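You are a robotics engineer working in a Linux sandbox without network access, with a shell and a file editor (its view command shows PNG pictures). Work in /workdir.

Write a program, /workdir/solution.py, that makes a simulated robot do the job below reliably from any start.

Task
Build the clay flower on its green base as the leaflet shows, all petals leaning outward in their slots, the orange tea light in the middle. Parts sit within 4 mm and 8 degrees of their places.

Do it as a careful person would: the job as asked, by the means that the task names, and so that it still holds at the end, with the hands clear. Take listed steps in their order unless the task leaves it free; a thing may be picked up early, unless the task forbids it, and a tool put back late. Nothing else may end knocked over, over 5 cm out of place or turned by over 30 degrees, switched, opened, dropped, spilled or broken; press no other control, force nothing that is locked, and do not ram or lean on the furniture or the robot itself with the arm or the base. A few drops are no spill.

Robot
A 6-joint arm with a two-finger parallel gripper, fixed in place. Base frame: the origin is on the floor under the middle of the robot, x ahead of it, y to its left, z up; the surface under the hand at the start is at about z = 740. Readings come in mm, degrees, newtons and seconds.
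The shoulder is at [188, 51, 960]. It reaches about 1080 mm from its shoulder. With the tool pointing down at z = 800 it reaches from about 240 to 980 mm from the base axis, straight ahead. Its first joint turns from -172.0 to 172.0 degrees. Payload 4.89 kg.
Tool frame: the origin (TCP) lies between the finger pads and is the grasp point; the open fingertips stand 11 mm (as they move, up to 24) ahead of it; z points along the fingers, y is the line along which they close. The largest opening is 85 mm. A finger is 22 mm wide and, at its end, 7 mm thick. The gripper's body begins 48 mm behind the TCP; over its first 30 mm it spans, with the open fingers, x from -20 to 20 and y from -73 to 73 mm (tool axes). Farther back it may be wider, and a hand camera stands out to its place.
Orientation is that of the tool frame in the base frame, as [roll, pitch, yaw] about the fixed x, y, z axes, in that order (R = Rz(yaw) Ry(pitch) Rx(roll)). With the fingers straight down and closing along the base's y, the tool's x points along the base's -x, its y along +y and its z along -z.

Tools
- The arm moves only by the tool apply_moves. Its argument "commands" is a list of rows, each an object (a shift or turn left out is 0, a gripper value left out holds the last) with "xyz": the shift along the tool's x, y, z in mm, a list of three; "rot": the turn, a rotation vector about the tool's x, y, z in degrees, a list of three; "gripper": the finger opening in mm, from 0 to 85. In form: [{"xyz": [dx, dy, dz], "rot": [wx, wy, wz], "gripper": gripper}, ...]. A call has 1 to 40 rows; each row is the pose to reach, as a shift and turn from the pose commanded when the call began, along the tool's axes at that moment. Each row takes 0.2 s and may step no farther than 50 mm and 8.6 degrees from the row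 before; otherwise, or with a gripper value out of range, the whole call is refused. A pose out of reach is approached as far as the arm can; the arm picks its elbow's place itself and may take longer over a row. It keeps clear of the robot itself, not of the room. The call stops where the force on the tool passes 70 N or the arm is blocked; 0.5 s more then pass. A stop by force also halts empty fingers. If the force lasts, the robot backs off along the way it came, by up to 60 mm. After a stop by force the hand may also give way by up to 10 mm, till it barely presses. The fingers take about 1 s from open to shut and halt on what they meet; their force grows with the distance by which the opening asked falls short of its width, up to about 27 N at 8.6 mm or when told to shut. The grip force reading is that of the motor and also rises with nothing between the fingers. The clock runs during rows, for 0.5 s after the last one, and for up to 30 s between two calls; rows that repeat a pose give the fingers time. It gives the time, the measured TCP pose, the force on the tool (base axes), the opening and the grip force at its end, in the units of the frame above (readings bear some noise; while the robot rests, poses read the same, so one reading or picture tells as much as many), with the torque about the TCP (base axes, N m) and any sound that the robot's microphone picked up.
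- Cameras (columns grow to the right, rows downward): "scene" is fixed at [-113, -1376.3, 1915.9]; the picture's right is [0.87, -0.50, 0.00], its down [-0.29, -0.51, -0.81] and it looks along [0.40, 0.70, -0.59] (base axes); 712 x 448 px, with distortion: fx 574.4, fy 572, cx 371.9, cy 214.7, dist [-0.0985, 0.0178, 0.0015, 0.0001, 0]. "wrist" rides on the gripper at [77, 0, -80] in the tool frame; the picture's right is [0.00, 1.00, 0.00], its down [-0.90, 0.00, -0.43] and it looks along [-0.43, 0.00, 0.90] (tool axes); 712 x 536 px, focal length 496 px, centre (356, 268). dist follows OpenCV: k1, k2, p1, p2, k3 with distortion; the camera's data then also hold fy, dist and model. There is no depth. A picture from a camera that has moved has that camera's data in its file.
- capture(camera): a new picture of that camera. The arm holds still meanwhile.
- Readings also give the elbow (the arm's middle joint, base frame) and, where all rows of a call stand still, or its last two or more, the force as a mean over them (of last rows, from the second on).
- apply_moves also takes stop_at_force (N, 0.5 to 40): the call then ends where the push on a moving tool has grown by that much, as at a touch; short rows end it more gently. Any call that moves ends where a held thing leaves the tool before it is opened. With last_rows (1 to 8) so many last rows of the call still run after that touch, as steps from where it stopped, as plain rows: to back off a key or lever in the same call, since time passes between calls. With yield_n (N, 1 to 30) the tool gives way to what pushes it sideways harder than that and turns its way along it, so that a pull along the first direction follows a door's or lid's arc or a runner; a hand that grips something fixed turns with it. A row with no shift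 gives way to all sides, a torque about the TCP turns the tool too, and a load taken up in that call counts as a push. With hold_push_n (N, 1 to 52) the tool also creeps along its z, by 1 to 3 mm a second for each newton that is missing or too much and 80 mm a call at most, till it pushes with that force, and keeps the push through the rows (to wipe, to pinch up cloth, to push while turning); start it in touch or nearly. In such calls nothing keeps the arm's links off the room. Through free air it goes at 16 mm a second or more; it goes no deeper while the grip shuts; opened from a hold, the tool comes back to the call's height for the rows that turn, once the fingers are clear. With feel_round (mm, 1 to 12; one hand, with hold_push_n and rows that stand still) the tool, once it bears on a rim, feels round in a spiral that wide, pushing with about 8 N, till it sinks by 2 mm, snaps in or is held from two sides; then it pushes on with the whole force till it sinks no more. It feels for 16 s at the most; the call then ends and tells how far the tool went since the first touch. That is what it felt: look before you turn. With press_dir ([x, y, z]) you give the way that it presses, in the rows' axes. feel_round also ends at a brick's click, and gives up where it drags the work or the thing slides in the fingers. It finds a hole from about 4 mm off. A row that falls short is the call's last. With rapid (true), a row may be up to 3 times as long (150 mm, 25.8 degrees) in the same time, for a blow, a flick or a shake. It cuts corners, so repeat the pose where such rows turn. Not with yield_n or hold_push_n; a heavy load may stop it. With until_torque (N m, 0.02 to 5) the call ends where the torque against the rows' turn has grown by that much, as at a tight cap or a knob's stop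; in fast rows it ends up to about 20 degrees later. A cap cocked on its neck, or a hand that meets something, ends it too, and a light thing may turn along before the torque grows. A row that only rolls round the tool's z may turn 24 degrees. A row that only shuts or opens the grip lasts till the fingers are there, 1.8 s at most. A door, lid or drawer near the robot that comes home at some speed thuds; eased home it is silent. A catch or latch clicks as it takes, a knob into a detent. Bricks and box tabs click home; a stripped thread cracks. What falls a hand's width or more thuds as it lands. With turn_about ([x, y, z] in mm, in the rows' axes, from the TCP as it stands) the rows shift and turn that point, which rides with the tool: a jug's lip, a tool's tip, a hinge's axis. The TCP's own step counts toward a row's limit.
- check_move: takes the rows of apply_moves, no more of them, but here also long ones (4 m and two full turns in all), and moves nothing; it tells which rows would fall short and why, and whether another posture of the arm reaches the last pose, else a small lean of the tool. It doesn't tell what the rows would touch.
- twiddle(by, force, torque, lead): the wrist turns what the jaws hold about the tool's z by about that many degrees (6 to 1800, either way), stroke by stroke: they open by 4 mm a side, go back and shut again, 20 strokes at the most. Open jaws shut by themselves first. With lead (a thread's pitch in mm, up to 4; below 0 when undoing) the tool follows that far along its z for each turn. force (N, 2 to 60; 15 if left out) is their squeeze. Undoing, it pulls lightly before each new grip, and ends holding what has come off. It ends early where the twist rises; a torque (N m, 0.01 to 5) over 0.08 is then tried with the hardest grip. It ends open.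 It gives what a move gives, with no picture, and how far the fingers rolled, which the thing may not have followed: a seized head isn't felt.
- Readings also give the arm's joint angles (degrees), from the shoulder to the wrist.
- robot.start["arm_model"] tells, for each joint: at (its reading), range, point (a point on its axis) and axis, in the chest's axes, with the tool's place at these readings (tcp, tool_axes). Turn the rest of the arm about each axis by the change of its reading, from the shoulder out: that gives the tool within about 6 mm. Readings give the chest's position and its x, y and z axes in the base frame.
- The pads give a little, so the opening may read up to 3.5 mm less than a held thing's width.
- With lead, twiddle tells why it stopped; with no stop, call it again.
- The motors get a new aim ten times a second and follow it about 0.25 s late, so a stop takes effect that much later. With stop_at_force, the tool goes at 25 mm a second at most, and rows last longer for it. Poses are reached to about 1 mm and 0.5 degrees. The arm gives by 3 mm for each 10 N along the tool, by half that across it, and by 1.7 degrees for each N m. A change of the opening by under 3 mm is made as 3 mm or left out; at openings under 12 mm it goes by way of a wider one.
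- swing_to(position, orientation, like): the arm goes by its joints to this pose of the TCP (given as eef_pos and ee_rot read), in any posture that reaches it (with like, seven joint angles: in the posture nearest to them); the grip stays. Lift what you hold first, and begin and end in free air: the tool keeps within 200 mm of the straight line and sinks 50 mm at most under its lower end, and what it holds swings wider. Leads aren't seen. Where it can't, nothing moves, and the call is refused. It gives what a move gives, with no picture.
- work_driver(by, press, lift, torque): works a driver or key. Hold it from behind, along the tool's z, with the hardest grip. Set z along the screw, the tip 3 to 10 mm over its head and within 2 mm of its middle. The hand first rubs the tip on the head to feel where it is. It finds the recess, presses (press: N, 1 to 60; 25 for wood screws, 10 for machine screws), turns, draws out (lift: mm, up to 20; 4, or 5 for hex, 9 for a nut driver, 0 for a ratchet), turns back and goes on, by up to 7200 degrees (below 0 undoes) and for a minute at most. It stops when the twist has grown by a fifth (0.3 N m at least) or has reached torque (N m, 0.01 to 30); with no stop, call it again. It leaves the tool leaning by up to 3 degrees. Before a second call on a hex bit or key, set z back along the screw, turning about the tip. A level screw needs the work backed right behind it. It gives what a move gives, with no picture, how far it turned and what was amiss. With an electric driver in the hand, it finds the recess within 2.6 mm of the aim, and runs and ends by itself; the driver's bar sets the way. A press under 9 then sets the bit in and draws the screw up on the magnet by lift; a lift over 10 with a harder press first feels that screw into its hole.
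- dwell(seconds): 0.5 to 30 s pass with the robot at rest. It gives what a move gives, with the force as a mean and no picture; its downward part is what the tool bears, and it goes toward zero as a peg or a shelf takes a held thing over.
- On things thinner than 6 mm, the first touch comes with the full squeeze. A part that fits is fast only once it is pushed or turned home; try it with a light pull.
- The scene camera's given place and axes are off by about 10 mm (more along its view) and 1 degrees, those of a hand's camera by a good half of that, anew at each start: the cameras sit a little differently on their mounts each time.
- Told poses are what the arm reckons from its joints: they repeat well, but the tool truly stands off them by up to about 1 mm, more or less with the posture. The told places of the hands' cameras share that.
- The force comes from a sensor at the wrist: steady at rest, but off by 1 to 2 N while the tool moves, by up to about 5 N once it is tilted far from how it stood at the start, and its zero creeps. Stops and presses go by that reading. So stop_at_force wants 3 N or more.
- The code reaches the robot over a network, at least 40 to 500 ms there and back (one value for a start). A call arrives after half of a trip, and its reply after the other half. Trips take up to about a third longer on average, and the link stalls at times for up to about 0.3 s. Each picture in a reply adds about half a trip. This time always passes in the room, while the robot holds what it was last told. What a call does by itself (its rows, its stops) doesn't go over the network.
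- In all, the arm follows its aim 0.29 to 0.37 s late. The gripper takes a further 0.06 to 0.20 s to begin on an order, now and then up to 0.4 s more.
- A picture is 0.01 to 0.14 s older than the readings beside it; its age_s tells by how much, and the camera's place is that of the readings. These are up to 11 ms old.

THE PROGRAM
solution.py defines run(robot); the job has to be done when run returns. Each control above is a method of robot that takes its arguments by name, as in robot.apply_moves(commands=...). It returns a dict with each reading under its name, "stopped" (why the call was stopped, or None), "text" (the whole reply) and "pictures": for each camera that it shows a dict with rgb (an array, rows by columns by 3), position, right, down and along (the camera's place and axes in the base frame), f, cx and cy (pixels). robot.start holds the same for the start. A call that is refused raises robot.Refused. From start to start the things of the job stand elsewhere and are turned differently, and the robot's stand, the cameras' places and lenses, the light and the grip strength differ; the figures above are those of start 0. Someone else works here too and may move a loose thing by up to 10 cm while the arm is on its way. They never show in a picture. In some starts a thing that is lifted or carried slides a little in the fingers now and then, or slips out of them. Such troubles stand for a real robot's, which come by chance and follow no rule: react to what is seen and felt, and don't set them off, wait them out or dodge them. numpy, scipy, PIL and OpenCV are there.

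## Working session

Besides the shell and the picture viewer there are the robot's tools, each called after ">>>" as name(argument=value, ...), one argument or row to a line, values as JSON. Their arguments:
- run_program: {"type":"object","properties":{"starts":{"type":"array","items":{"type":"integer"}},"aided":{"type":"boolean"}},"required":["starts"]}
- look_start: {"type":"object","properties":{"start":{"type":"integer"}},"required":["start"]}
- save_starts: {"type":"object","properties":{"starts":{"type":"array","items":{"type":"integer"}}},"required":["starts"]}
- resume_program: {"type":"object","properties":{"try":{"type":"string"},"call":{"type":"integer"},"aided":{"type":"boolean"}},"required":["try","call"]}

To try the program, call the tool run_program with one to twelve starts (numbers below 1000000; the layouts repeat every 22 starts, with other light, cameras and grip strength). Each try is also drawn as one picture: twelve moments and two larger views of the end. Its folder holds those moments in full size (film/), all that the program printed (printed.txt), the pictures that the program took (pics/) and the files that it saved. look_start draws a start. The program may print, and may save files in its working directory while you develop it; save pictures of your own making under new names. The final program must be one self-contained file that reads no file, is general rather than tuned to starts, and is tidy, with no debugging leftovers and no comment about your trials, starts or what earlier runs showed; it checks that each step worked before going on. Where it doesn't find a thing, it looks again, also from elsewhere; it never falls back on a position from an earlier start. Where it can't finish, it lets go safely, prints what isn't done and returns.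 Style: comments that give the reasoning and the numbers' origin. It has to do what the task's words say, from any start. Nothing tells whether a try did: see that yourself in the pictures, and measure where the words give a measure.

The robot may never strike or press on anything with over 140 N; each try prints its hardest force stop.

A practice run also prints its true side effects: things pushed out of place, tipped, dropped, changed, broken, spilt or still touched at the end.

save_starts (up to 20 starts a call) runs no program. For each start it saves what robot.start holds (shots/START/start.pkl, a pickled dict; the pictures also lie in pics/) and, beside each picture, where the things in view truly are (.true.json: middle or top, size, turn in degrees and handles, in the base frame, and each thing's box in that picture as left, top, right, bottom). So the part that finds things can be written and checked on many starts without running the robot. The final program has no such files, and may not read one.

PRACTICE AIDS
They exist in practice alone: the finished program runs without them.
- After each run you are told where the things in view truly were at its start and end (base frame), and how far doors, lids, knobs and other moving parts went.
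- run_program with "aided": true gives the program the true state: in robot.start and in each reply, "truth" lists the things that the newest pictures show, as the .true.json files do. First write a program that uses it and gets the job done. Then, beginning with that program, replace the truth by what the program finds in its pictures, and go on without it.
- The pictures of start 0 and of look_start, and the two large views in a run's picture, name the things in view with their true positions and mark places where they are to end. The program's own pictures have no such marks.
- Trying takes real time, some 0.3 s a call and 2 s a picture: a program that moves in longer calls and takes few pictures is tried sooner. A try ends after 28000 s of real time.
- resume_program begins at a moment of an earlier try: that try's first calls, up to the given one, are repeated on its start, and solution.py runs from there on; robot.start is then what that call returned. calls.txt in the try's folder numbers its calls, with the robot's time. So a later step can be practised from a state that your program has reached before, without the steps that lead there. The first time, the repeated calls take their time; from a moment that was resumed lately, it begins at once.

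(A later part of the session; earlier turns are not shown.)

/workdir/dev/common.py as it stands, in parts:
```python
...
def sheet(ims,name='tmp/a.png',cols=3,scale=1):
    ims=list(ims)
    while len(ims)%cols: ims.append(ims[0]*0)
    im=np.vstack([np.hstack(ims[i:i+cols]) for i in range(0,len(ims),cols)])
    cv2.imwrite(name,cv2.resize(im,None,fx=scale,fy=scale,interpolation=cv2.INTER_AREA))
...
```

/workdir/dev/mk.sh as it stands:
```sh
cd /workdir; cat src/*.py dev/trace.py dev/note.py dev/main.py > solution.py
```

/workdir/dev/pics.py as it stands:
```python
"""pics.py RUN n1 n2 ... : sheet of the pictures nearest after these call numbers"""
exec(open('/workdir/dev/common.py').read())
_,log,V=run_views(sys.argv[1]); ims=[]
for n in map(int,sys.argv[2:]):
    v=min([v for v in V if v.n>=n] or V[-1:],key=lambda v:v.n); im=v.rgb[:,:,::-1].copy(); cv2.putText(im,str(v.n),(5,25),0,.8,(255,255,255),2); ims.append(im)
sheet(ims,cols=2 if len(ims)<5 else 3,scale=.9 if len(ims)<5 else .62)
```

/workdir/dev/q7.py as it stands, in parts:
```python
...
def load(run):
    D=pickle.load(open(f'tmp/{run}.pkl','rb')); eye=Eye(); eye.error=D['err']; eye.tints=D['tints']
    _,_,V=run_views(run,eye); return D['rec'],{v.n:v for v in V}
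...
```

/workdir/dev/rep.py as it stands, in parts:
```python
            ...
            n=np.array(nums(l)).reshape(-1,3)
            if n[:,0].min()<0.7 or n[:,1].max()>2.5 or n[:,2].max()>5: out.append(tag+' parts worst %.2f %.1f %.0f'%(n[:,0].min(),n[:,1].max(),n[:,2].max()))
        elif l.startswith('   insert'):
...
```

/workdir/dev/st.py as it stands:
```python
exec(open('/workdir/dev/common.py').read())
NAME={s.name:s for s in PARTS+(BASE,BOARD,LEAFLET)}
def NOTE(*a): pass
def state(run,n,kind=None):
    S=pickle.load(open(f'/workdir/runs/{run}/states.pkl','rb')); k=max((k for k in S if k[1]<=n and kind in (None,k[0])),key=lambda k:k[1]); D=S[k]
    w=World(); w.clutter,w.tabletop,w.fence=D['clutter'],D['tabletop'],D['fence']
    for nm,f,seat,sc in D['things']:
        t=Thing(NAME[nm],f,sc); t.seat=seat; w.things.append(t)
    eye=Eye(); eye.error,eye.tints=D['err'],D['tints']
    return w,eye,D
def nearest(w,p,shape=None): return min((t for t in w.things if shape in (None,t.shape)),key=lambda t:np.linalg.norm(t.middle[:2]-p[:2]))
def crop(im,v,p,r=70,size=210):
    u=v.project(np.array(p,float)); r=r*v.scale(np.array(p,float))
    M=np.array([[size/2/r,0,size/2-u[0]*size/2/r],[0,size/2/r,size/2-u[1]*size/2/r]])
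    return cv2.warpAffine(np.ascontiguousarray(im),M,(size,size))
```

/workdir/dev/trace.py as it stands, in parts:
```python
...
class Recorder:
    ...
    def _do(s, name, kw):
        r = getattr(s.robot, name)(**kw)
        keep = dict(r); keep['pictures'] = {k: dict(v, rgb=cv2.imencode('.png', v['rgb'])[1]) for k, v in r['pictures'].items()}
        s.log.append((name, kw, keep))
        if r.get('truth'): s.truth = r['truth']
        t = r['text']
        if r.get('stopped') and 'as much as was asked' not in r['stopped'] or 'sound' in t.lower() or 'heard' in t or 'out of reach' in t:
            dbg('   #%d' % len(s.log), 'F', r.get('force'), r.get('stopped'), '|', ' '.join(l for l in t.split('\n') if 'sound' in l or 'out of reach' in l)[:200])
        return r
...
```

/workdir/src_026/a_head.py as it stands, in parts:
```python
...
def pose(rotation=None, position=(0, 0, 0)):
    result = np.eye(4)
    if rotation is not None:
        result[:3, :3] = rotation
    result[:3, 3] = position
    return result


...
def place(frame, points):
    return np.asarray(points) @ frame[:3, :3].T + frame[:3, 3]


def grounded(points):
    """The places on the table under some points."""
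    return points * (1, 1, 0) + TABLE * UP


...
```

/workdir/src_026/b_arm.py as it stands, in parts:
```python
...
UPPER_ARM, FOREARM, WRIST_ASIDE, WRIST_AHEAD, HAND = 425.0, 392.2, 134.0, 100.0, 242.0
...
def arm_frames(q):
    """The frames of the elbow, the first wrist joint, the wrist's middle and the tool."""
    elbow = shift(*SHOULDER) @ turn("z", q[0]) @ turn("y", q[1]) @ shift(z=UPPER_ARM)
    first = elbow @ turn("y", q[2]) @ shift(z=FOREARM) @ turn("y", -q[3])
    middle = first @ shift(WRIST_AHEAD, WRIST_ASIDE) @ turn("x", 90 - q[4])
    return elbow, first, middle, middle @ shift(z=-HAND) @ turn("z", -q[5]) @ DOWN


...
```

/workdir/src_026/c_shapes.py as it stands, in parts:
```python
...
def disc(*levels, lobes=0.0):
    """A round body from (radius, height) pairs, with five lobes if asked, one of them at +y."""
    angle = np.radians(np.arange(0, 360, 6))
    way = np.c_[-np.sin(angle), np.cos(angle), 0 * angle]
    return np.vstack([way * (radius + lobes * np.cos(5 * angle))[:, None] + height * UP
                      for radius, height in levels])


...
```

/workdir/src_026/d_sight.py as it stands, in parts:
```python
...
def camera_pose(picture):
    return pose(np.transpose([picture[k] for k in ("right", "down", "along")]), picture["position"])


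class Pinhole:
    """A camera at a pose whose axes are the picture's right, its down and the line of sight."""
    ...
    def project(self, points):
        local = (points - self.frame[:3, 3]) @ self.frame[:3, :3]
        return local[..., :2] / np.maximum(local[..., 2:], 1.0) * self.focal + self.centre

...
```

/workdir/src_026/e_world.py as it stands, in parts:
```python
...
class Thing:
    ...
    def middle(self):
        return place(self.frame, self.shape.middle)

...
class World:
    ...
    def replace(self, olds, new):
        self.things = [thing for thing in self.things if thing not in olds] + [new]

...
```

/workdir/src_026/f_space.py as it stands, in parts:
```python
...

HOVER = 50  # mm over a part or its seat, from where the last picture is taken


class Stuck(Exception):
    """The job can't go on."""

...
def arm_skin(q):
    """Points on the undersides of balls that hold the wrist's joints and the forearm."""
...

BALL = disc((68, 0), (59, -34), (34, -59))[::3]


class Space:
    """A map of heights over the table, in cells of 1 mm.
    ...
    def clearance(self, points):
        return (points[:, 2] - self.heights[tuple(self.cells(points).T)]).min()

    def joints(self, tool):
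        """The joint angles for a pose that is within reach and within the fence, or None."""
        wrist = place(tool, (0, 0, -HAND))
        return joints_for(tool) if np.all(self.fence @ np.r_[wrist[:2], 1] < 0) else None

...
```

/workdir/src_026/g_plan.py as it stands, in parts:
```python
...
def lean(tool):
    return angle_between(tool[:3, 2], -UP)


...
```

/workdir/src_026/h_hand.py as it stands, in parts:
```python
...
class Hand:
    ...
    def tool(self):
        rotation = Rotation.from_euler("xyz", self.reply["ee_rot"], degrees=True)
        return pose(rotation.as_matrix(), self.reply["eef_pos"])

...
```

```bash
cd /workdir; sed -i 's/            if n\[:,0\].min()<0.7/            if len(n) and (n[:,0].min()<0.7/; s/n\[:,2\].max()>5: out/n[:,2].max()>5): out/' dev/rep.py; python3 dev/rep.py 027_start51 027_start5[3567] 027_start6 | grep -v "held fit.*score 0.[89]" | cut -c1-135; sed -n '/^#40[0-9] /,$p' runs/027_start49/dbg.txt | grep -E "^#" | cut -c1-120; python3 dev/pics.py 027_start49 408 412 420 430 509 673
```

```text
== 027_start51 #46 t91 survey ([1, 1, 1, 1, 4, 5, 2, 1], 'calib', [-8.6, 2.7, -3.7, -0.3, 
  #51 ring there 0.16 [-0.06 -0.25  0.  ] 
  #51 ring base [-0.02 -0.29 -0.68] 0.17
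  #51 ring base [-37.81  -1.82   0.52] 0.90
  #228 small petal    #234 F [0.2, -0.3, 0.3] stopped in row 5: the held thing left the tool; the commanded pose is now the measured on
  #228 small petal    dropped [672.  338.1 811.6]
  #240 t595 search ('small petal', array([672. , 338.1, 740. ]))
  #371 t935 search ('small petal', array([549.93, 399.99, 745.21]))
  #447 t1135 search ('small petal', array([673.49, 573.07, 750.44]))
  #465 small petal    #476 F [1.9, -0.5, 0.8] stopped in row 2: the arm was blocked (forearm on something outside); the commanded pose 
  #613 large petal    #619 F [0.7, -0.8, 2.1] stopped in row 5: the held thing left the tool; the commanded pose is now the measured on
  #613 large petal    dropped [411.7 779.2 826.3]
  #626 t1620 search ('large petal', array([411.7, 779.2, 740. ]))
  moves 5 blind 0 printed: 
  moved []
== 027_start53 #47 t68 survey ([1, 1, 1, 1, 5, 5, 2, 1], 'calib', [-0.2, -1.1, -2.0, 0.2, 
  #53 ring    #59 F [-0.3, -0.6, 0.0] stopped in row 6: the held thing left the tool; the commanded pose is now the measured one | 
  #53 ring    dropped [155.3 692.5 828.4]
  #66 t115 search ('ring', array([155.3, 692.5, 740. ]))
  #296 small petal    ALERT stuck there is no way to grip a small petal
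  #410 large petal before [ 0.27 -0.21 -0.26] 0.21
  #413 t861 take False toll 0.0 cost 1.58 lean 60 cam 0.9 width 51.7/72.5 open 72
  #429 large petal before [-0.   -0.13 -0.12] 0.59
  #429 large petal    #439 F [1.2, -1.9, 1.5] stopped in row 18: the arm was blocked (forearm on something outside); the commanded pose
  #439 t922 set_down ('HOLDING', {'tolerance': 12})
  #445 t938 set_down ([16.0, 939.0, 754.0], {'tolerance': inf})
  #463 large petal    #471 F [0.3, -1.2, 0.5] stopped in row 2: the held thing left the tool; the commanded pose is now the measured on
  #463 large petal    dropped [170.8 758.1 824.9]
  #478 t1008 search ('large petal', array([170.8, 758.1, 740. ]))
  moves 9 blind 0 printed: 
  moved [(411, 'large clay petal', [15.0, 939.0, 755.0], (96, 0)), (471, 'large clay petal', [169.0, 835.0, 755.0], (91, 439))]
== 027_start55 #52 t90 survey ([1, 1, 1, 1, 5, 5, 2, 1], 'calib', [-3.4, 1.4, 3.7, -0.4, -
  #189 small petal held fit: d [-10.52  -1.82   4.4 ] rot [  5.54 -18.62   6.97] edge 0.27>0.42 score 0.38 w 35.6
  #199 t392 build_in HOLDING
  #205 t409 set_down ([888.0, -76.0, 775.0], {'tolerance': inf})
  #302 t610 search ('small petal', array([750.78,  49.56, 744.23]))
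  #445 large petal held fit: d [-2.21 -0.36 -2.6 ] rot [ 1.19 -4.87 -0.45] edge 0.45>0.78 score 0.76 w 51.6
  moves 2 blind 2 printed: 
  moved []
== 027_start56 #48 t102 survey ([1, 1, 1, 1, 5, 5, 2, 1], 'calib', [-0.1, -5.6, -2.8, -0.3
  #54 ring before [0.25 0.1  0.  ] 0.12
  #57 t123 take False toll 0.0 cost 0.24 lean 0 cam 0.0 width 35.4/55.1 open 55
  moves 4 blind 1 printed: 
  moved []
== 027_start57 #50 t100 survey ([1, 1, 0, 1, 5, 5, 2, 1], 'calib', [-2.1, 3.4, -2.9, -0.5,
  #110 t218 search ('candle seat', array([160.8, 501.5, 755.5]))
  #147 t302 search ('tea light', array([661.37, 219.38, 761.4 ]))
  #295 t636 choose ('small petal', [619.0, 290.0, 750.0], 'tilt', '103', 'score 0.67')
  #489 large petal insert (0, 0) [ 1.07  1.46 10.22] [ 1.09  1.31 -0.5 ]
  #489 large petal insert (0, 0) [ 0.31  0.66 11.06] [1.77 2.18 0.4 ]
  moves 3 blind 1 printed: 
  moved []
== 027_start60 #47 t86 survey ([1, 1, 1, 1, 5, 5, 2, 1], 'calib', [-4.0, 4.1, -8.7, 0.3, -
  #252 t496 search ('small petal', array([474.78, 624.39, 743.97]))
  moves 3 blind 0 printed: 
  moved []
== 027_start64 #58 t110 survey ([1, 1, 1, 1, 5, 5, 2, 1], 'calib', [-3.4, 4.6, 4.6, 0.1, -
  #274 small petal    ALERT drag [-48.54  35.27   0.  ] [ 0.09 -0.1   0.21] 19.999999999999993
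  #274 small petal    ALERT dragged [-48.21  34.6  -13.49] [ 3.2 -0.6  3.9]
  #293 small petal    ALERT drag [-57.06  18.54   0.  ] [-0.04  0.04  0.29] 10.000000000000012
  #293 small petal    ALERT dragged [-56.94  18.04 -13.41] [ 0.1 -0.6  3.1]
  #311 small petal    ALERT drag [-24.27  17.63   0.  ] [-0.03  0.24  0.39] 10.000000000000012
  #311 small petal    ALERT dragged [-24.13  17.44  -2.91] [0.6 0.1 1.5]
  #325 small petal    ALERT drag [-57.06  18.54   0.  ] [-0.26 -0.06  0.44] 0.0
  #325 small petal    ALERT dragged [-55.76  18.24 -13.56] [ 2.2 -1.6  2.8]
  #347 small petal    ALERT drag [-30.   0.   0.] [ 0.42 -0.09  0.54] 0.0
  #347 small petal    ALERT dragged [-29.48  -0.29  -3.16] [ 0.2 -0.8  2.6]
  #367 small petal    ALERT drag [-60.   0.   0.] [-0.12  0.19  0.34] 0.0
  #367 small petal    ALERT dragged [-58.32   0.39 -13.56] [2.1 0.4 3.8]
  #388 small petal    ALERT drag [-28.53  -9.27   0.  ] [-0.26 -0.69  0.44] 0.0
  #388 small petal    ALERT dragged [-28.76  -9.99  -1.56] [ 0.  -0.8  1.3]
  moves 2 blind 1 printed: 
  moved []
== 027_start65 #53 t97 survey ([1, 1, 1, 1, 5, 5, 2, 1], 'calib', [2.2, -3.4, -0.7, 0.2, -

  moves 4 blind 0 printed: 
  moved []
#404 t832 inspect 
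#410 t845 choose ('large petal', [407.0, 823.0, 743.0], 'tilt', '51', 'score 0.79')
#416 t859 take True toll 0.0 cost 0.50 lean 20 cam 0.3 width 51.7/51.5 open 72
#420 t870 set_down ('HOLDING', {'tolerance': 12})
#426 t884 set_down ([407.0, 822.0, 779.0], {'tolerance': inf})
#432 t892 inspect 
#443 t911 choose ('large petal', [395.0, 837.0, 743.0], 'tilt', '52', 'score 0.79')
#449 t928 take True toll 0.0 cost 1.11 lean 2 cam -0.0 width 51.7/51.5 open 62
#455 t945 set_down ([500.0, 651.0, 743.0], {'tolerance': 12})
#461 t955 choose ('large petal', [499.0, 650.0, 743.0], 'tilt', '51', 'score 0.80')
#468 t970 take True toll 0.0 cost 0.87 lean 45 cam 0.7 width 51.7/51.9 open 72
#477 t995 build_in 12
#483 t1005 inspect 
#488 t1016 choose ('large petal', [119.0, 973.0, 754.0], 'tilt', '34', 'score 0.81')
#494 t1030 take True toll 1.0 cost 2.02 lean 40 cam 0.6 width 55.8/56.2 open 76
#500 t1046 set_down ([200.0, 701.0, 746.0], {'tolerance': 12})
#506 t1054 choose ('large petal', [200.0, 700.0, 743.0], 'tilt', '52', 'score 0.84')
#509 t1060 take False toll 0.0 cost 0.90 lean 40 cam 0.6 width 51.7/72.2 open 72
#544 t1122 search ('large petal', array([199.99, 700.17, 743.49]))
#605 t1226 search ('large petal', array([238.01, 620.3 , 755.16]))
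#653 t1315 search ('large petal', array([238.01, 620.3 , 755.16]))
#673 t1354 choose ('large petal', [239.0, 619.0, 754.0], 'tilt', '138', 'score 0.60')
#680 t1373 take True toll 0.0 cost 7.21 lean 60 cam 0.9 width 51.7/51.5 open 72
#686 t1389 set_down ([200.0, 675.0, 772.0], {'tolerance': 12})
#700 t1407 choose ('large petal', [201.0, 675.0, 743.0], 'tilt', '51', 'score 0.82')
#706 t1421 take True toll 0.0 cost 0.56 lean 0 cam 0.0 width 51.7/51.5 open 62
#712 t1432 set_down ([200.0, 676.0, 743.0], {'tolerance': 12})
#720 t1444 choose ('large petal', [201.0, 675.0, 743.0], 'tilt', '52', 'score 0.85')
#726 t1458 take True toll 0.0 cost 1.51 lean 45 cam 0.7 width 51.7/51.9 open 72
#736 t1486 build_in 13
#742 t1496 inspect 
```

View /workdir/tmp/a.png

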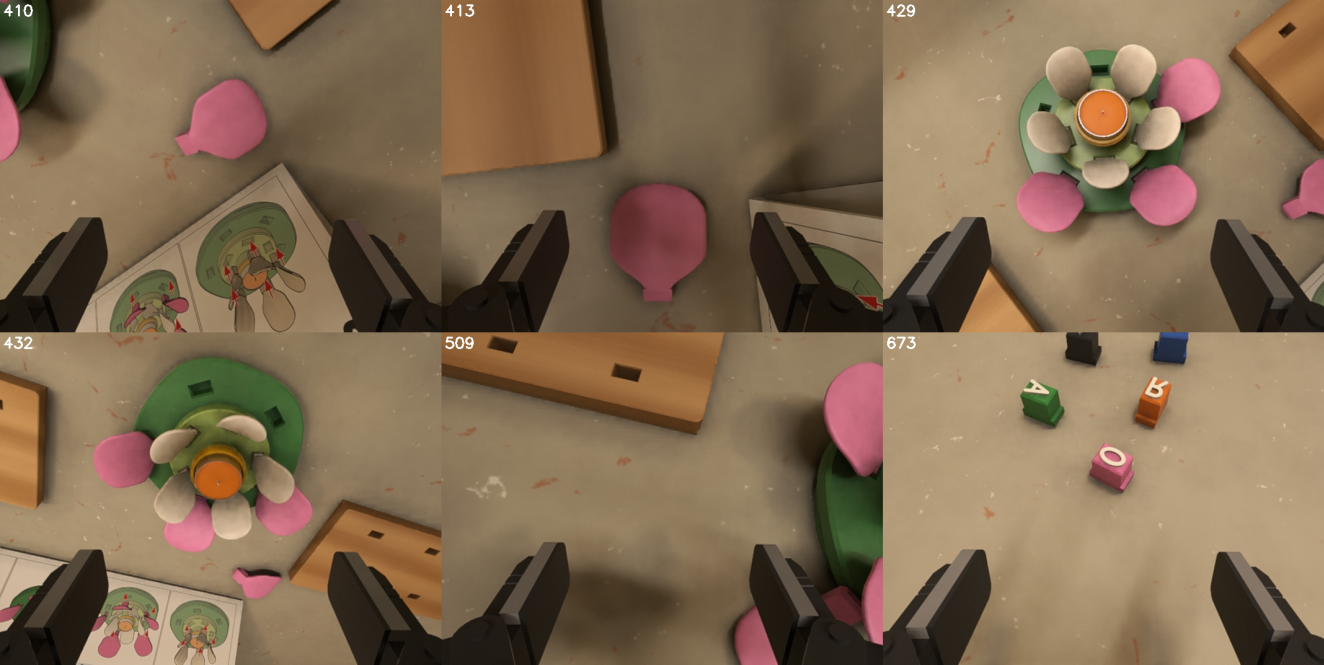

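```bash
cd /workdir; cat > dev/lg.py <<'E'
"""lg.py RUN a b: calls"""
exec(open('/workdir/dev/common.py').read())
start,log=pickle.load(open(f'/workdir/runs/{sys.argv[1]}/log.pkl','rb'))
for n in range(int(sys.argv[2]),int(sys.argv[3])+1):
    name,kw,r=log[n-1]
    if name=='capture': print(n,'capture'); continue
    T=pose(Rotation.from_euler('xyz',r['ee_rot'],degrees=True).as_matrix(),r['eef_pos'])
    print(n,len(kw['commands']),{k:v for k,v in kw.items() if k!='commands'},np.array(r['eef_pos']),'lean %.0f'%lean(T),'F',np.array(r['force']),'w',r['gripper_width'],np.delete(r['joint angles'],2).round(),(r['stopped'] or '')[:90])
E
python3 dev/lg.py 027_start49 416 426; python3 dev/lg.py 027_start51 470 479;  python3 dev/lg.py 027_start53 435 446; python3 dev/lg.py 027_start55 193 205
```

```text
416 6 {} [393.6 839.2 814.7] lean 20 F [-0.3  0.  -1.3] w 51.5 [ 55.  63.  44. 114.  71. 108.] 
417 3 {} [393.1 838.7 880.1] lean 20 F [-0.1 -0.6 -0.7] w 51.5 [ 55.  60.  41. 107.  71. 108.] 
418 23 {} [200.7 604.1 879.3] lean 20 F [-0.9  0.6 -1. ] w 51.5 [ 68.  35.  81.  97.  98. -21.] 
419 3 {} [200.5 605.5 814.3] lean 20 F [-0.3 -0.4  0.2] w 51.5 [ 67.  39.  85. 105.  97. -21.] 
420 18 {'stop_at_force': 4} [199.8 604.9 801.2] lean 20 F [-0.7  0.   0.9] w 51.5 [ 67.  40.  85. 107.  97. -21.] stopped in row 7: the force on the tool changed by as much as was asked; the commanded pos
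421 4 {} [199.9 604.9 879.9] lean 20 F [-0.6 -0.2 -0.7] w 51.5 [ 67.  34.  82.  98.  97. -21.] 
422 23 {} [393.  840.5 880. ] lean 20 F [-0.1 -0.1 -0.6] w 51.5 [ 55.  60.  40. 106.  71. 108.] 
423 3 {} [393.8 838.5 814.9] lean 20 F [-0.4  0.1  0. ] w 51.5 [ 55.  64.  44. 113.  71. 108.] 
424 18 {'stop_at_force': 4} [394.2 838.9 800.8] lean 20 F [ 0.  -0.4 -0.4] w 51.5 [ 55.  64.  44. 114.  71. 108.] stopped in row 7: the force on the tool changed by as much as was asked; the commanded pos
425 4 {} [394.2 838.9 800.8] lean 20 F [ 0.4 -0.1  0.2] w 72.2 [ 55.  64.  44. 114.  71. 108.] 
426 4 {} [400.5 830.7 829.6] lean 20 F [-0.3  0.3 -0.6] w 72.2 [ 54.  62.  45. 113.  71. 107.] 
470 4 {} [672.9 574.  767.1] lean 25 F [ 1.5 -0.1  1.7] w 65.1 [ 31.  54.  78. 156.  81. 153.] 
471 6 {} [672.7 573.9 817.2] lean 25 F [ 1.6 -0.4  0.5] w 65.1 [ 31.  50.  78. 151.  81. 153.] 
472 3 {} [672.6 573.9 879.9] lean 25 F [ 1.5 -0.8  1. ] w 65.1 [ 31.  45.  76. 145.  81. 153.] 
473 7 {} [545.3 392.2 880.4] lean 60 F [ 1.8 -0.3  1.1] w 65.1 [ 11.  36. 130. 214.  49. 152.] 
474 3 {} [545.3 392.3 811.1] lean 60 F [ 1.7 -0.8  1.7] w 65.1 [ 11.  48. 127. 224.  49. 152.] 
475 18 {'stop_at_force': 4} [546.6 392.3 764.7] lean 61 F [ 0.9 -0.5  0.7] w 65.1 [ 11.  56. 125. 230.  49. 152.] 
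476 4 {} [545.8 393.6 766.1] lean 61 F [ 1.9 -0.5  0.8] w 83.2 [ 11.  56. 125. 230.  49. 152.] stopped in row 2: the arm was blocked (forearm on something outside); the commanded pose i
477 5 {} [533.8 370.8 779.6] lean 61 F [ 1.6 -0.5  0.9] w 83.2 [  8.  53. 129. 230.  46. 150.] 
478 4 {} [533.9 370.7 880.3] lean 61 F [ 1.6 -1.   1.7] w 83.2 [  8.  35. 133. 216.  46. 150.] 
479 35 {} [538.8 478.7 880.1] lean 34 F [ 0.2 -0.9  1.3] w 83.2 [ 43.  44.  68.  92. 117. -51.] 
435 6 {} [ 16.7 934.9 816.8] lean 46 F [ 0.4 -1.1 -0.5] w 68.9 [ 85.  62.  66. 174.  92.  14.] 
436 2 {} [ 16.7 934.8 840.6] lean 46 F [-0.1 -1.1 -0.5] w 68.9 [ 85.  60.  66. 172.  92.  14.] 
437 23 {} [137.9 743.6 839.8] lean 62 F [ 0.6 -1.4  0.9] w 68.9 [  88.   54.   92.  193.  138. -146.] 
438 2 {} [137.7 743.3 811.7] lean 63 F [ 1.4 -1.2  1.6] w 68.9 [  88.   58.   92.  197.  138. -146.] 
439 18 {'stop_at_force': 4} [138.6 745.6 784.4] lean 63 F [ 1.2 -1.9  1.5] w 68.9 [  88.   61.   90.  198.  138. -146.] stopped in row 18: the arm was blocked (forearm on something outside); the commanded pose 
440 3 {} [138.2 745.7 840.3] lean 63 F [ 0.8 -1.5  0.2] w 68.9 [  88.   55.   92.  194.  138. -146.] 
441 23 {} [ 17.3 934.2 839.9] lean 46 F [-0.3 -0.9  0.3] w 68.9 [ 85.  60.  66. 172.  92.  14.] 
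442 2 {} [ 16.9 935.3 816.9] lean 46 F [ 0.2 -0.8  0.7] w 68.9 [ 85.  62.  66. 174.  92.  14.] 
443 18 {'stop_at_force': 4} [ 17.2 934.9 767.2] lean 46 F [-0.1 -0.6  0.7] w 68.9 [ 85.  67.  64. 177.  92.  14.] 
444 4 {} [ 17.2 934.8 767.1] lean 46 F [ 0.  -0.9  0.8] w 85.3 [ 85.  67.  64. 177.  92.  14.] 
445 5 {} [ 15.  913.3 787.5] lean 46 F [ 0.  -0.8  0. ] w 85.3 [ 85.  63.  70. 179.  92.  14.] 
446 2 {} [ 14.  913.1 819.9] lean 46 F [-0.5 -0.7 -0.3] w 85.3 [ 85.  60.  71. 177.  92.  14.] 
193 18 {'stop_at_force': 5} [871.4 -49.7 763.9] lean 55 F [0.1 1.8 1.4] w 56.0 [  -1.   64.   78.  181.  132. -140.] 
194 4 {} [871.4 -49.7 763.9] lean 55 F [0.  1.8 1.5] w 35.6 [  -1.   64.   78.  181.  132. -140.] 
195 7 {} [871.2 -49.8 813.2] lean 55 F [0.  2.  0.3] w 35.6 [  -1.   58.   80.  177.  132. -140.] 
196 4 {} [870.  -49.8 940.1] lean 55 F [0.1 2.2 0.4] w 35.6 [  -1.   46.   80.  166.  132. -140.] 
197 14 {} [703.8 250.9 938.3] lean 17 F [0.8 0.5 0.5] w 35.6 [  4.  26.  91. 124.  74. -69.] 
198 3 {} [703.4 250.7 877.3] lean 17 F [0.2 0.4 1.1] w 35.6 [  4.  31.  95. 132.  74. -69.] 
199 capture
200 3 {} [703.6 251.7 939.8] lean 17 F [-0.3  0.1  0.4] w 35.6 [  4.  26.  91. 124.  74. -69.] 
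201 14 {} [871.3 -50.4 940.7] lean 55 F [0.6 2.  0.9] w 35.6 [  -2.   47.   80.  166.  132. -140.] 
202 5 {} [871.4 -50.1 813.5] lean 55 F [-0.3  1.8  1. ] w 35.6 [  -1.   58.   80.  177.  132. -140.] 
203 18 {'stop_at_force': 4} [870.9 -49.9 794.7] lean 55 F [-0.3  2.2  0.6] w 35.6 [  -1.   60.   80.  179.  132. -140.] stopped in row 9: the force on the tool changed by as much as was asked; the commanded pos
204 4 {} [870.9 -49.8 794.8] lean 55 F [-0.1  2.   0.5] w 56.0 [  -1.   60.   80.  179.  132. -140.] 
205 5 {} [857.6 -28.9 812. ] lean 55 F [-0.2  1.9  0.2] w 56.0 [   0.   57.   82.  178.  134. -138.] 
```

```bash
cd /workdir; cat > dev/v6.py <<'E'
exec(open('/workdir/dev/st.py').read())
for run,n in [('027_start51',476),('027_start53',439)]:
    start,log=pickle.load(open(f'/workdir/runs/{run}/log.pkl','rb')); r=log[n-1][2]
    w,eye,D=state(run,n); q=np.delete(r['joint angles'],2); e,f,m,t=arm_frames(q)
    print(run,'elbow',e[:3,3],r['elbow'],'first',f[:3,3],'first+aside',place(f,(0,WRIST_ASIDE,0)),'middle',m[:3,3],'tool',t[:3,3])
    S=Space(w,0); print(S.clearance(arm_skin(q)), [(x.shape.name,x.middle.round()) for x in w.things if np.linalg.norm((x.middle-f[:3,3])[:2])<200]); print(r['text'][:600])
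E
python3 dev/v6.py; ls runs/027_start53/film; grep -h "forearm\|blocked" runs/*/dbg.txt | cut -c1-120
```

```text
027_start51 elbow [ 404.64   66.99 1199.5 ] [403.0, 74.0, 1200.2] first [402.63  66.6  807.3 ] first+aside [377.06 198.14 807.3 ] middle [440.68 210.5  883.46] tool [546.11 393.71 765.63]
8.30394697902716 []
t: 1219.7
eef_pos: [545.8, 393.6, 766.1]
ee_rot: [-177.5, -60.9, 57.2]
force: [1.9, -0.5, 0.8]
mean force: [1.66, -0.34, 0.9]
ft_torque: [-0.01, 0.18, 0.19]
gripper_width: 83.2
grip_force: 0.1
joint angles: [11.0, 55.7, 0.0, 124.6, 229.9, 48.7, 152.1]
elbow: [403.0, 74.0, 1200.2]
joints allow a turn about the tool's z of: [20.0, -320.0]
the forearm leant on something, up to 83 N
chest position: [-0.6, 0.0, 959.9]
chest axes: [[1.0, 0.0, 0.0007], [0.0, 1.0, 0.0], [-0.0007, 0.0, 1.0]]
hardest press of base, trunk or arm so far: 83 N
stops so far: 1
stopped in row 2: the arm was blocked (forearm 
027_start53 elbow [  75.63  372.82 1163.44] [68.9, 372.9, 1163.1] first [ 83.54 561.59 819.76] first+aside [-50.34 567.2  819.76] middle [-47.5  634.96 893.25] tool [138.25 745.36 784.29]
20.756559711554473 []
t: 922.1
eef_pos: [138.6, 745.6, 784.4]
ee_rot: [179.2, -63.2, 31.7]
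force: [1.2, -1.9, 1.5]
ft_torque: [-0.08, 0.34, 0.41]
gripper_width: 68.9
grip_force: 43.0
joint angles: [87.6, 61.4, 0.0, 89.8, 198.5, 138.4, -145.9]
elbow: [68.9, 372.9, 1163.1]
joints allow a turn about the tool's z of: [320.0, -30.0]
the forearm leant on something, up to 77 N
chest position: [-0.0, -0.2, 960.1]
chest axes: [[1.0, 0.0, 0.0], [0.0, 1.0, 0.0], [0.0, 0.0, 1.0]]
hardest press of base, trunk or arm so far: 75 N
stops so far: 1
stopped in row 18: the arm was blocked (forearm on something outside); the commanded
00_0s.png
01_35s.png
02_91s.png
03_159s.png
04_228s.png
05_320s.png
06_450s.png
07_630s.png
08_818s.png
09_1008s.png
10_1178s.png
11_1347s.png
   #476 F [1.9, -0.5, 0.8] stopped in row 2: the arm was blocked (forearm on something outside); the commanded pose is n
   #439 F [1.2, -1.9, 1.5] stopped in row 18: the arm was blocked (forearm on something outside); the commanded pose is 
```

```bash
cd /workdir; cat > dev/v6.py <<'E'
exec(open('/workdir/dev/st.py').read())
ims=[]
for run,n in [('027_start51',476),('027_start53',439)]:
    start,log=pickle.load(open(f'/workdir/runs/{run}/log.pkl','rb')); r=log[n-1][2]
    q=np.delete(r['joint angles'],2); e,f,m,t=arm_frames(q)
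    p=start['pictures']['scene']; im=p['rgb'][:,:,::-1].copy(); im=cv2.resize(im,None,fx=1.4,fy=1.4)
    cam=Pinhole(camera_pose(p),p['f'],(p['cx'],p['cy']),im.shape[:2])
    for x in (f[:3,3],place(f,(0,134,0)),place(f,(-50,134,0)),m[:3,3],t[:3,3]):
        u=cam.project(grounded(x))*1.4; cv2.circle(im,u.astype(int).tolist(),4,(0,0,255),-1)
    ims.append(im); print(log[n-2][2]['text'][-300:] if '51' in run else r['text'][-330:])
    print(log[n-2 if '51' in run else n-1][1]['commands'][-1], log[n-3 if '51' in run else n-2][2]['eef_pos'])
sheet(ims,cols=1)
# the lowest wrist positions of all runs
out=[]
for run in sorted(glob.glob('/workdir/runs/02[3-7]_*')):
    start,log=pickle.load(open(run+'/log.pkl','rb'))
    best=[]
    for n,(name,kw,r) in enumerate(log,1):
        if name=='capture': continue
        q=np.delete(r['joint angles'],2); e,f,m,t=arm_frames(q); best.append((round(f[2,3]-740),round(m[2,3]-740),n,round(q[1]+q[2]-q[3]),round(q[1]+q[2]),f[:2,3].round().tolist(),'leant' in r['text']))
    out.append((min(best),run[-11:]))
for o in sorted(out)[:12]: print(o)
E
python3 dev/v6.py
```

```text
 152.1]
elbow: [403.1, 73.9, 1199.0]
joints allow a turn about the tool's z of: [20.0, -320.0]
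the forearm leant on something, up to 62 N
chest position: [-0.7, -0.3, 959.9]
chest axes: [[1.0, 0.0, 0.0008], [0.0, 1.0, 0.0003], [-0.0008, -0.0003, 1.0]]
hardest press of base, trunk or arm so far: 62 N
{'xyz': [-43.65392530527515, 1.4374795487352685, 25.02968984618795], 'rot': [0.050193114161430186, 0.034891696022365366, 0.2017683891220052]} [545.3, 392.3, 811.1]
, -30.0]
the forearm leant on something, up to 77 N
chest position: [-0.0, -0.2, 960.1]
chest axes: [[1.0, 0.0, 0.0], [0.0, 1.0, 0.0], [0.0, 0.0, 1.0]]
hardest press of base, trunk or arm so far: 75 N
stops so far: 1
stopped in row 18: the arm was blocked (forearm on something outside); the commanded pose is now the measured one
{'xyz': [-45.14411941599474, -0.9370590686371543, 23.14360373780808], 'rot': [-0.32153463057953263, -0.20409490401163166, 0.24522200402326375]} [137.7, 743.3, 811.7]
((65, 148, 467, -56, 133, [33.0, 696.0], True), '027_start53')
((66, 151, 420, -58, 139, [133.0, 653.0], True), '/025_start9')
((67, 143, 475, -49, 180, [403.0, 67.0], True), '027_start51')
((78, 143, 273, -40, 191, [334.0, 2.0], False), '026_start10')
((80, 161, 275, -54, 174, [440.0, -72.0], False), '027_start55')
((81, 162, 274, -54, 188, [251.0, -220.0], False), '026_start19')
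((82, 162, 292, -53, 141, [612.0, 324.0], False), '026_start30')
((83, 162, 197, -52, 169, [331.0, 317.0], False), '026_start39')
((89, 140, 303, -31, 143, [588.0, -320.0], False), '023_start20')
((90, 176, 684, -59, 170, [196.0, 384.0], False), '027_start49')
((93, 162, 240, -44, 129, [717.0, 274.0], False), '026_start14')
((103, 143, 323, -24, 184, [353.0, -53.0], False), '027_start57')
```

View /workdir/tmp/a.png

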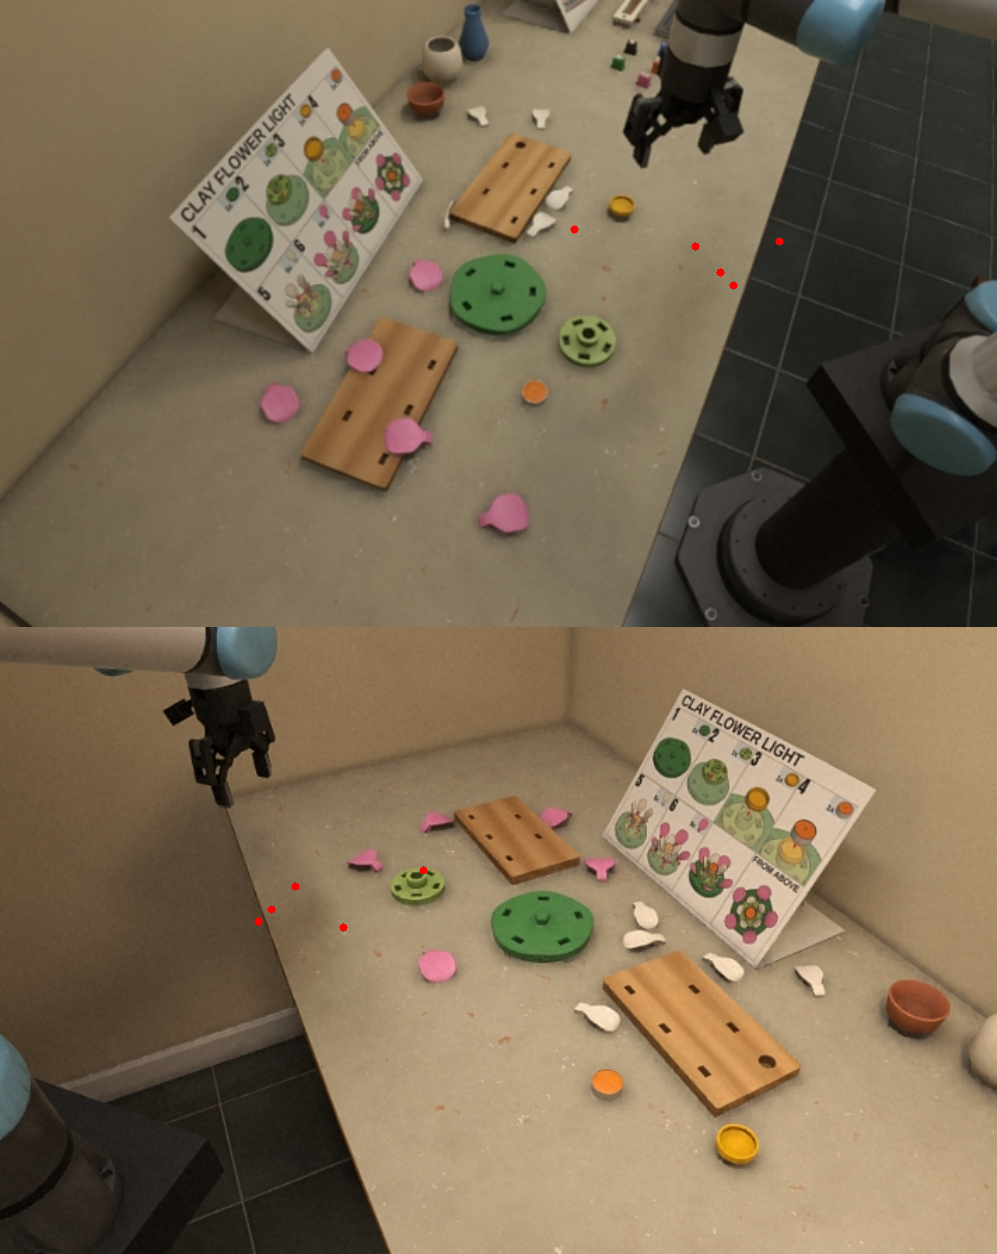

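```bash
cd /workdir; cat > dev/v7.py <<'E'
import glob,pickle,re,collections,sys
C=collections.Counter()
for run in sorted(r for a in sys.argv[1:] for r in glob.glob(f'/workdir/runs/{a}*')):
    try: start,log=pickle.load(open(run+'/log.pkl','rb'))
    except Exception as e: continue
    for n,(name,kw,r) in enumerate(log,1):
        for l in r['text'].split('\n'):
            k=re.sub(r'-?\d+\.?\d*','N',l)[:110]
            if 'leant' in l or 'knock' in l or 'touch' in l: print(run[-12:],n,l)
            C[k]+=1
for k,v in C.most_common():
    if v<3000: print(v,k)
E
python3 dev/v7.py 018 02
```

```text
s/025_start9 420 the forearm leant on something, up to 45 N
s/025_start9 421 the forearm leant on something, up to 45 N
s/025_start9 422 the forearm leant on something, up to 49 N
s/025_start9 423 the forearm leant on something, up to 49 N
/027_start51 475 the forearm leant on something, up to 62 N
/027_start51 476 the forearm leant on something, up to 83 N
/027_start51 477 the forearm leant on something, up to 36 N
/027_start53 439 the forearm leant on something, up to 77 N
/027_start53 466 the forearm leant on something, up to 17 N
/027_start53 467 the forearm leant on something, up to 20 N
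/027_start53 468 the forearm leant on something, up to 14 N
1341 mean force: [N, N, N]
630 stopped in row N: the force on the tool changed by as much as was asked; the commanded pose now lies on the ro
377 hardest press of base, trunk or arm so far: N N
298 stops so far: N
19 stopped in row N: the held thing left the tool; the commanded pose is now the measured one
11 the forearm leant on something, up to N N
2 heard: thud
2 stopped in row N: the arm was blocked (forearm on something outside); the commanded pose is now the measured o
1 out of reach, approached as far as the arm can: row N (row N: joint N at its end (N is at the shoulder); short
```

```bash
cd /workdir; python3 - <<'E'
p='src/f_space.py'; s=open(p).read()
s=s.replace('''

BALL = disc((68, 0), (59, -34), (34, -59))[::3]
''','')
s=s.replace('''HOVER = 50  # mm over a part or its seat, from where the last picture is taken
''','''HOVER = 50  # mm over a part or its seat, from where the last picture is taken
# The housings of the wrist reach 70 mm from their joints. Downward, 16 mm are added, since a
# press of the arm on the table isn't felt at the tool.
BALL = disc((72, 0), (66, -38), (46, -70), (20, -86))[::3]
''')
open(p,'w').write(s)
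p='dev/trace.py'; s=open(p).read()
s=s.replace("or 'out of reach' in t:","or 'out of reach' in t or 'leant' in t:").replace("or 'out of reach' in l)","or 'out of reach' in l or 'leant' in l or 'heard' in l)")
open(p,'w').write(s)
E
sed -n '/^#26[0-9] /,/^#4[2-3][0-9] /p' runs/027_start64/dbg.txt | grep -E "^#" | cut -c1-120;  python3 dev/pics.py 027_start64 270 277 290 296 308 344 385 400 410
```

```text
#261 t513 build_in 7
#267 t520 inspect 
#274 t533 choose ('small petal', [905.0, -119.0, 744.0], 'tilt', '72', 'score 0.88')
#282 t583 drag 
#293 t601 choose ('small petal', [898.0, -113.0, 744.0], 'tilt', '72', 'score 0.90')
#300 t648 drag 
#311 t665 choose ('small petal', [894.0, -110.0, 744.0], 'tilt', '72', 'score 0.85')
#319 t714 drag 
#325 t724 choose ('small petal', [887.0, -105.0, 744.0], 'tilt', '72', 'score 0.87')
#333 t774 drag 
#347 t794 choose ('small petal', [886.0, -104.0, 744.0], 'tilt', '72', 'score 0.85')
#354 t839 drag 
#367 t859 choose ('small petal', [886.0, -104.0, 744.0], 'tilt', '72', 'score 0.88')
#375 t910 drag 
#388 t930 choose ('small petal', [883.0, -104.0, 744.0], 'tilt', '72', 'score 0.89')
#395 t975 drag 
#401 t984 choose ('small petal', [876.0, -106.0, 744.0], 'tilt', '72', 'score 0.84')
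#408 t1030 take True toll 0.0 cost 3.14 lean 30 cam -0.5 width 36.1/35.6 open 46
#417 t1050 build_in 8
#421 t1054 inspect 
```

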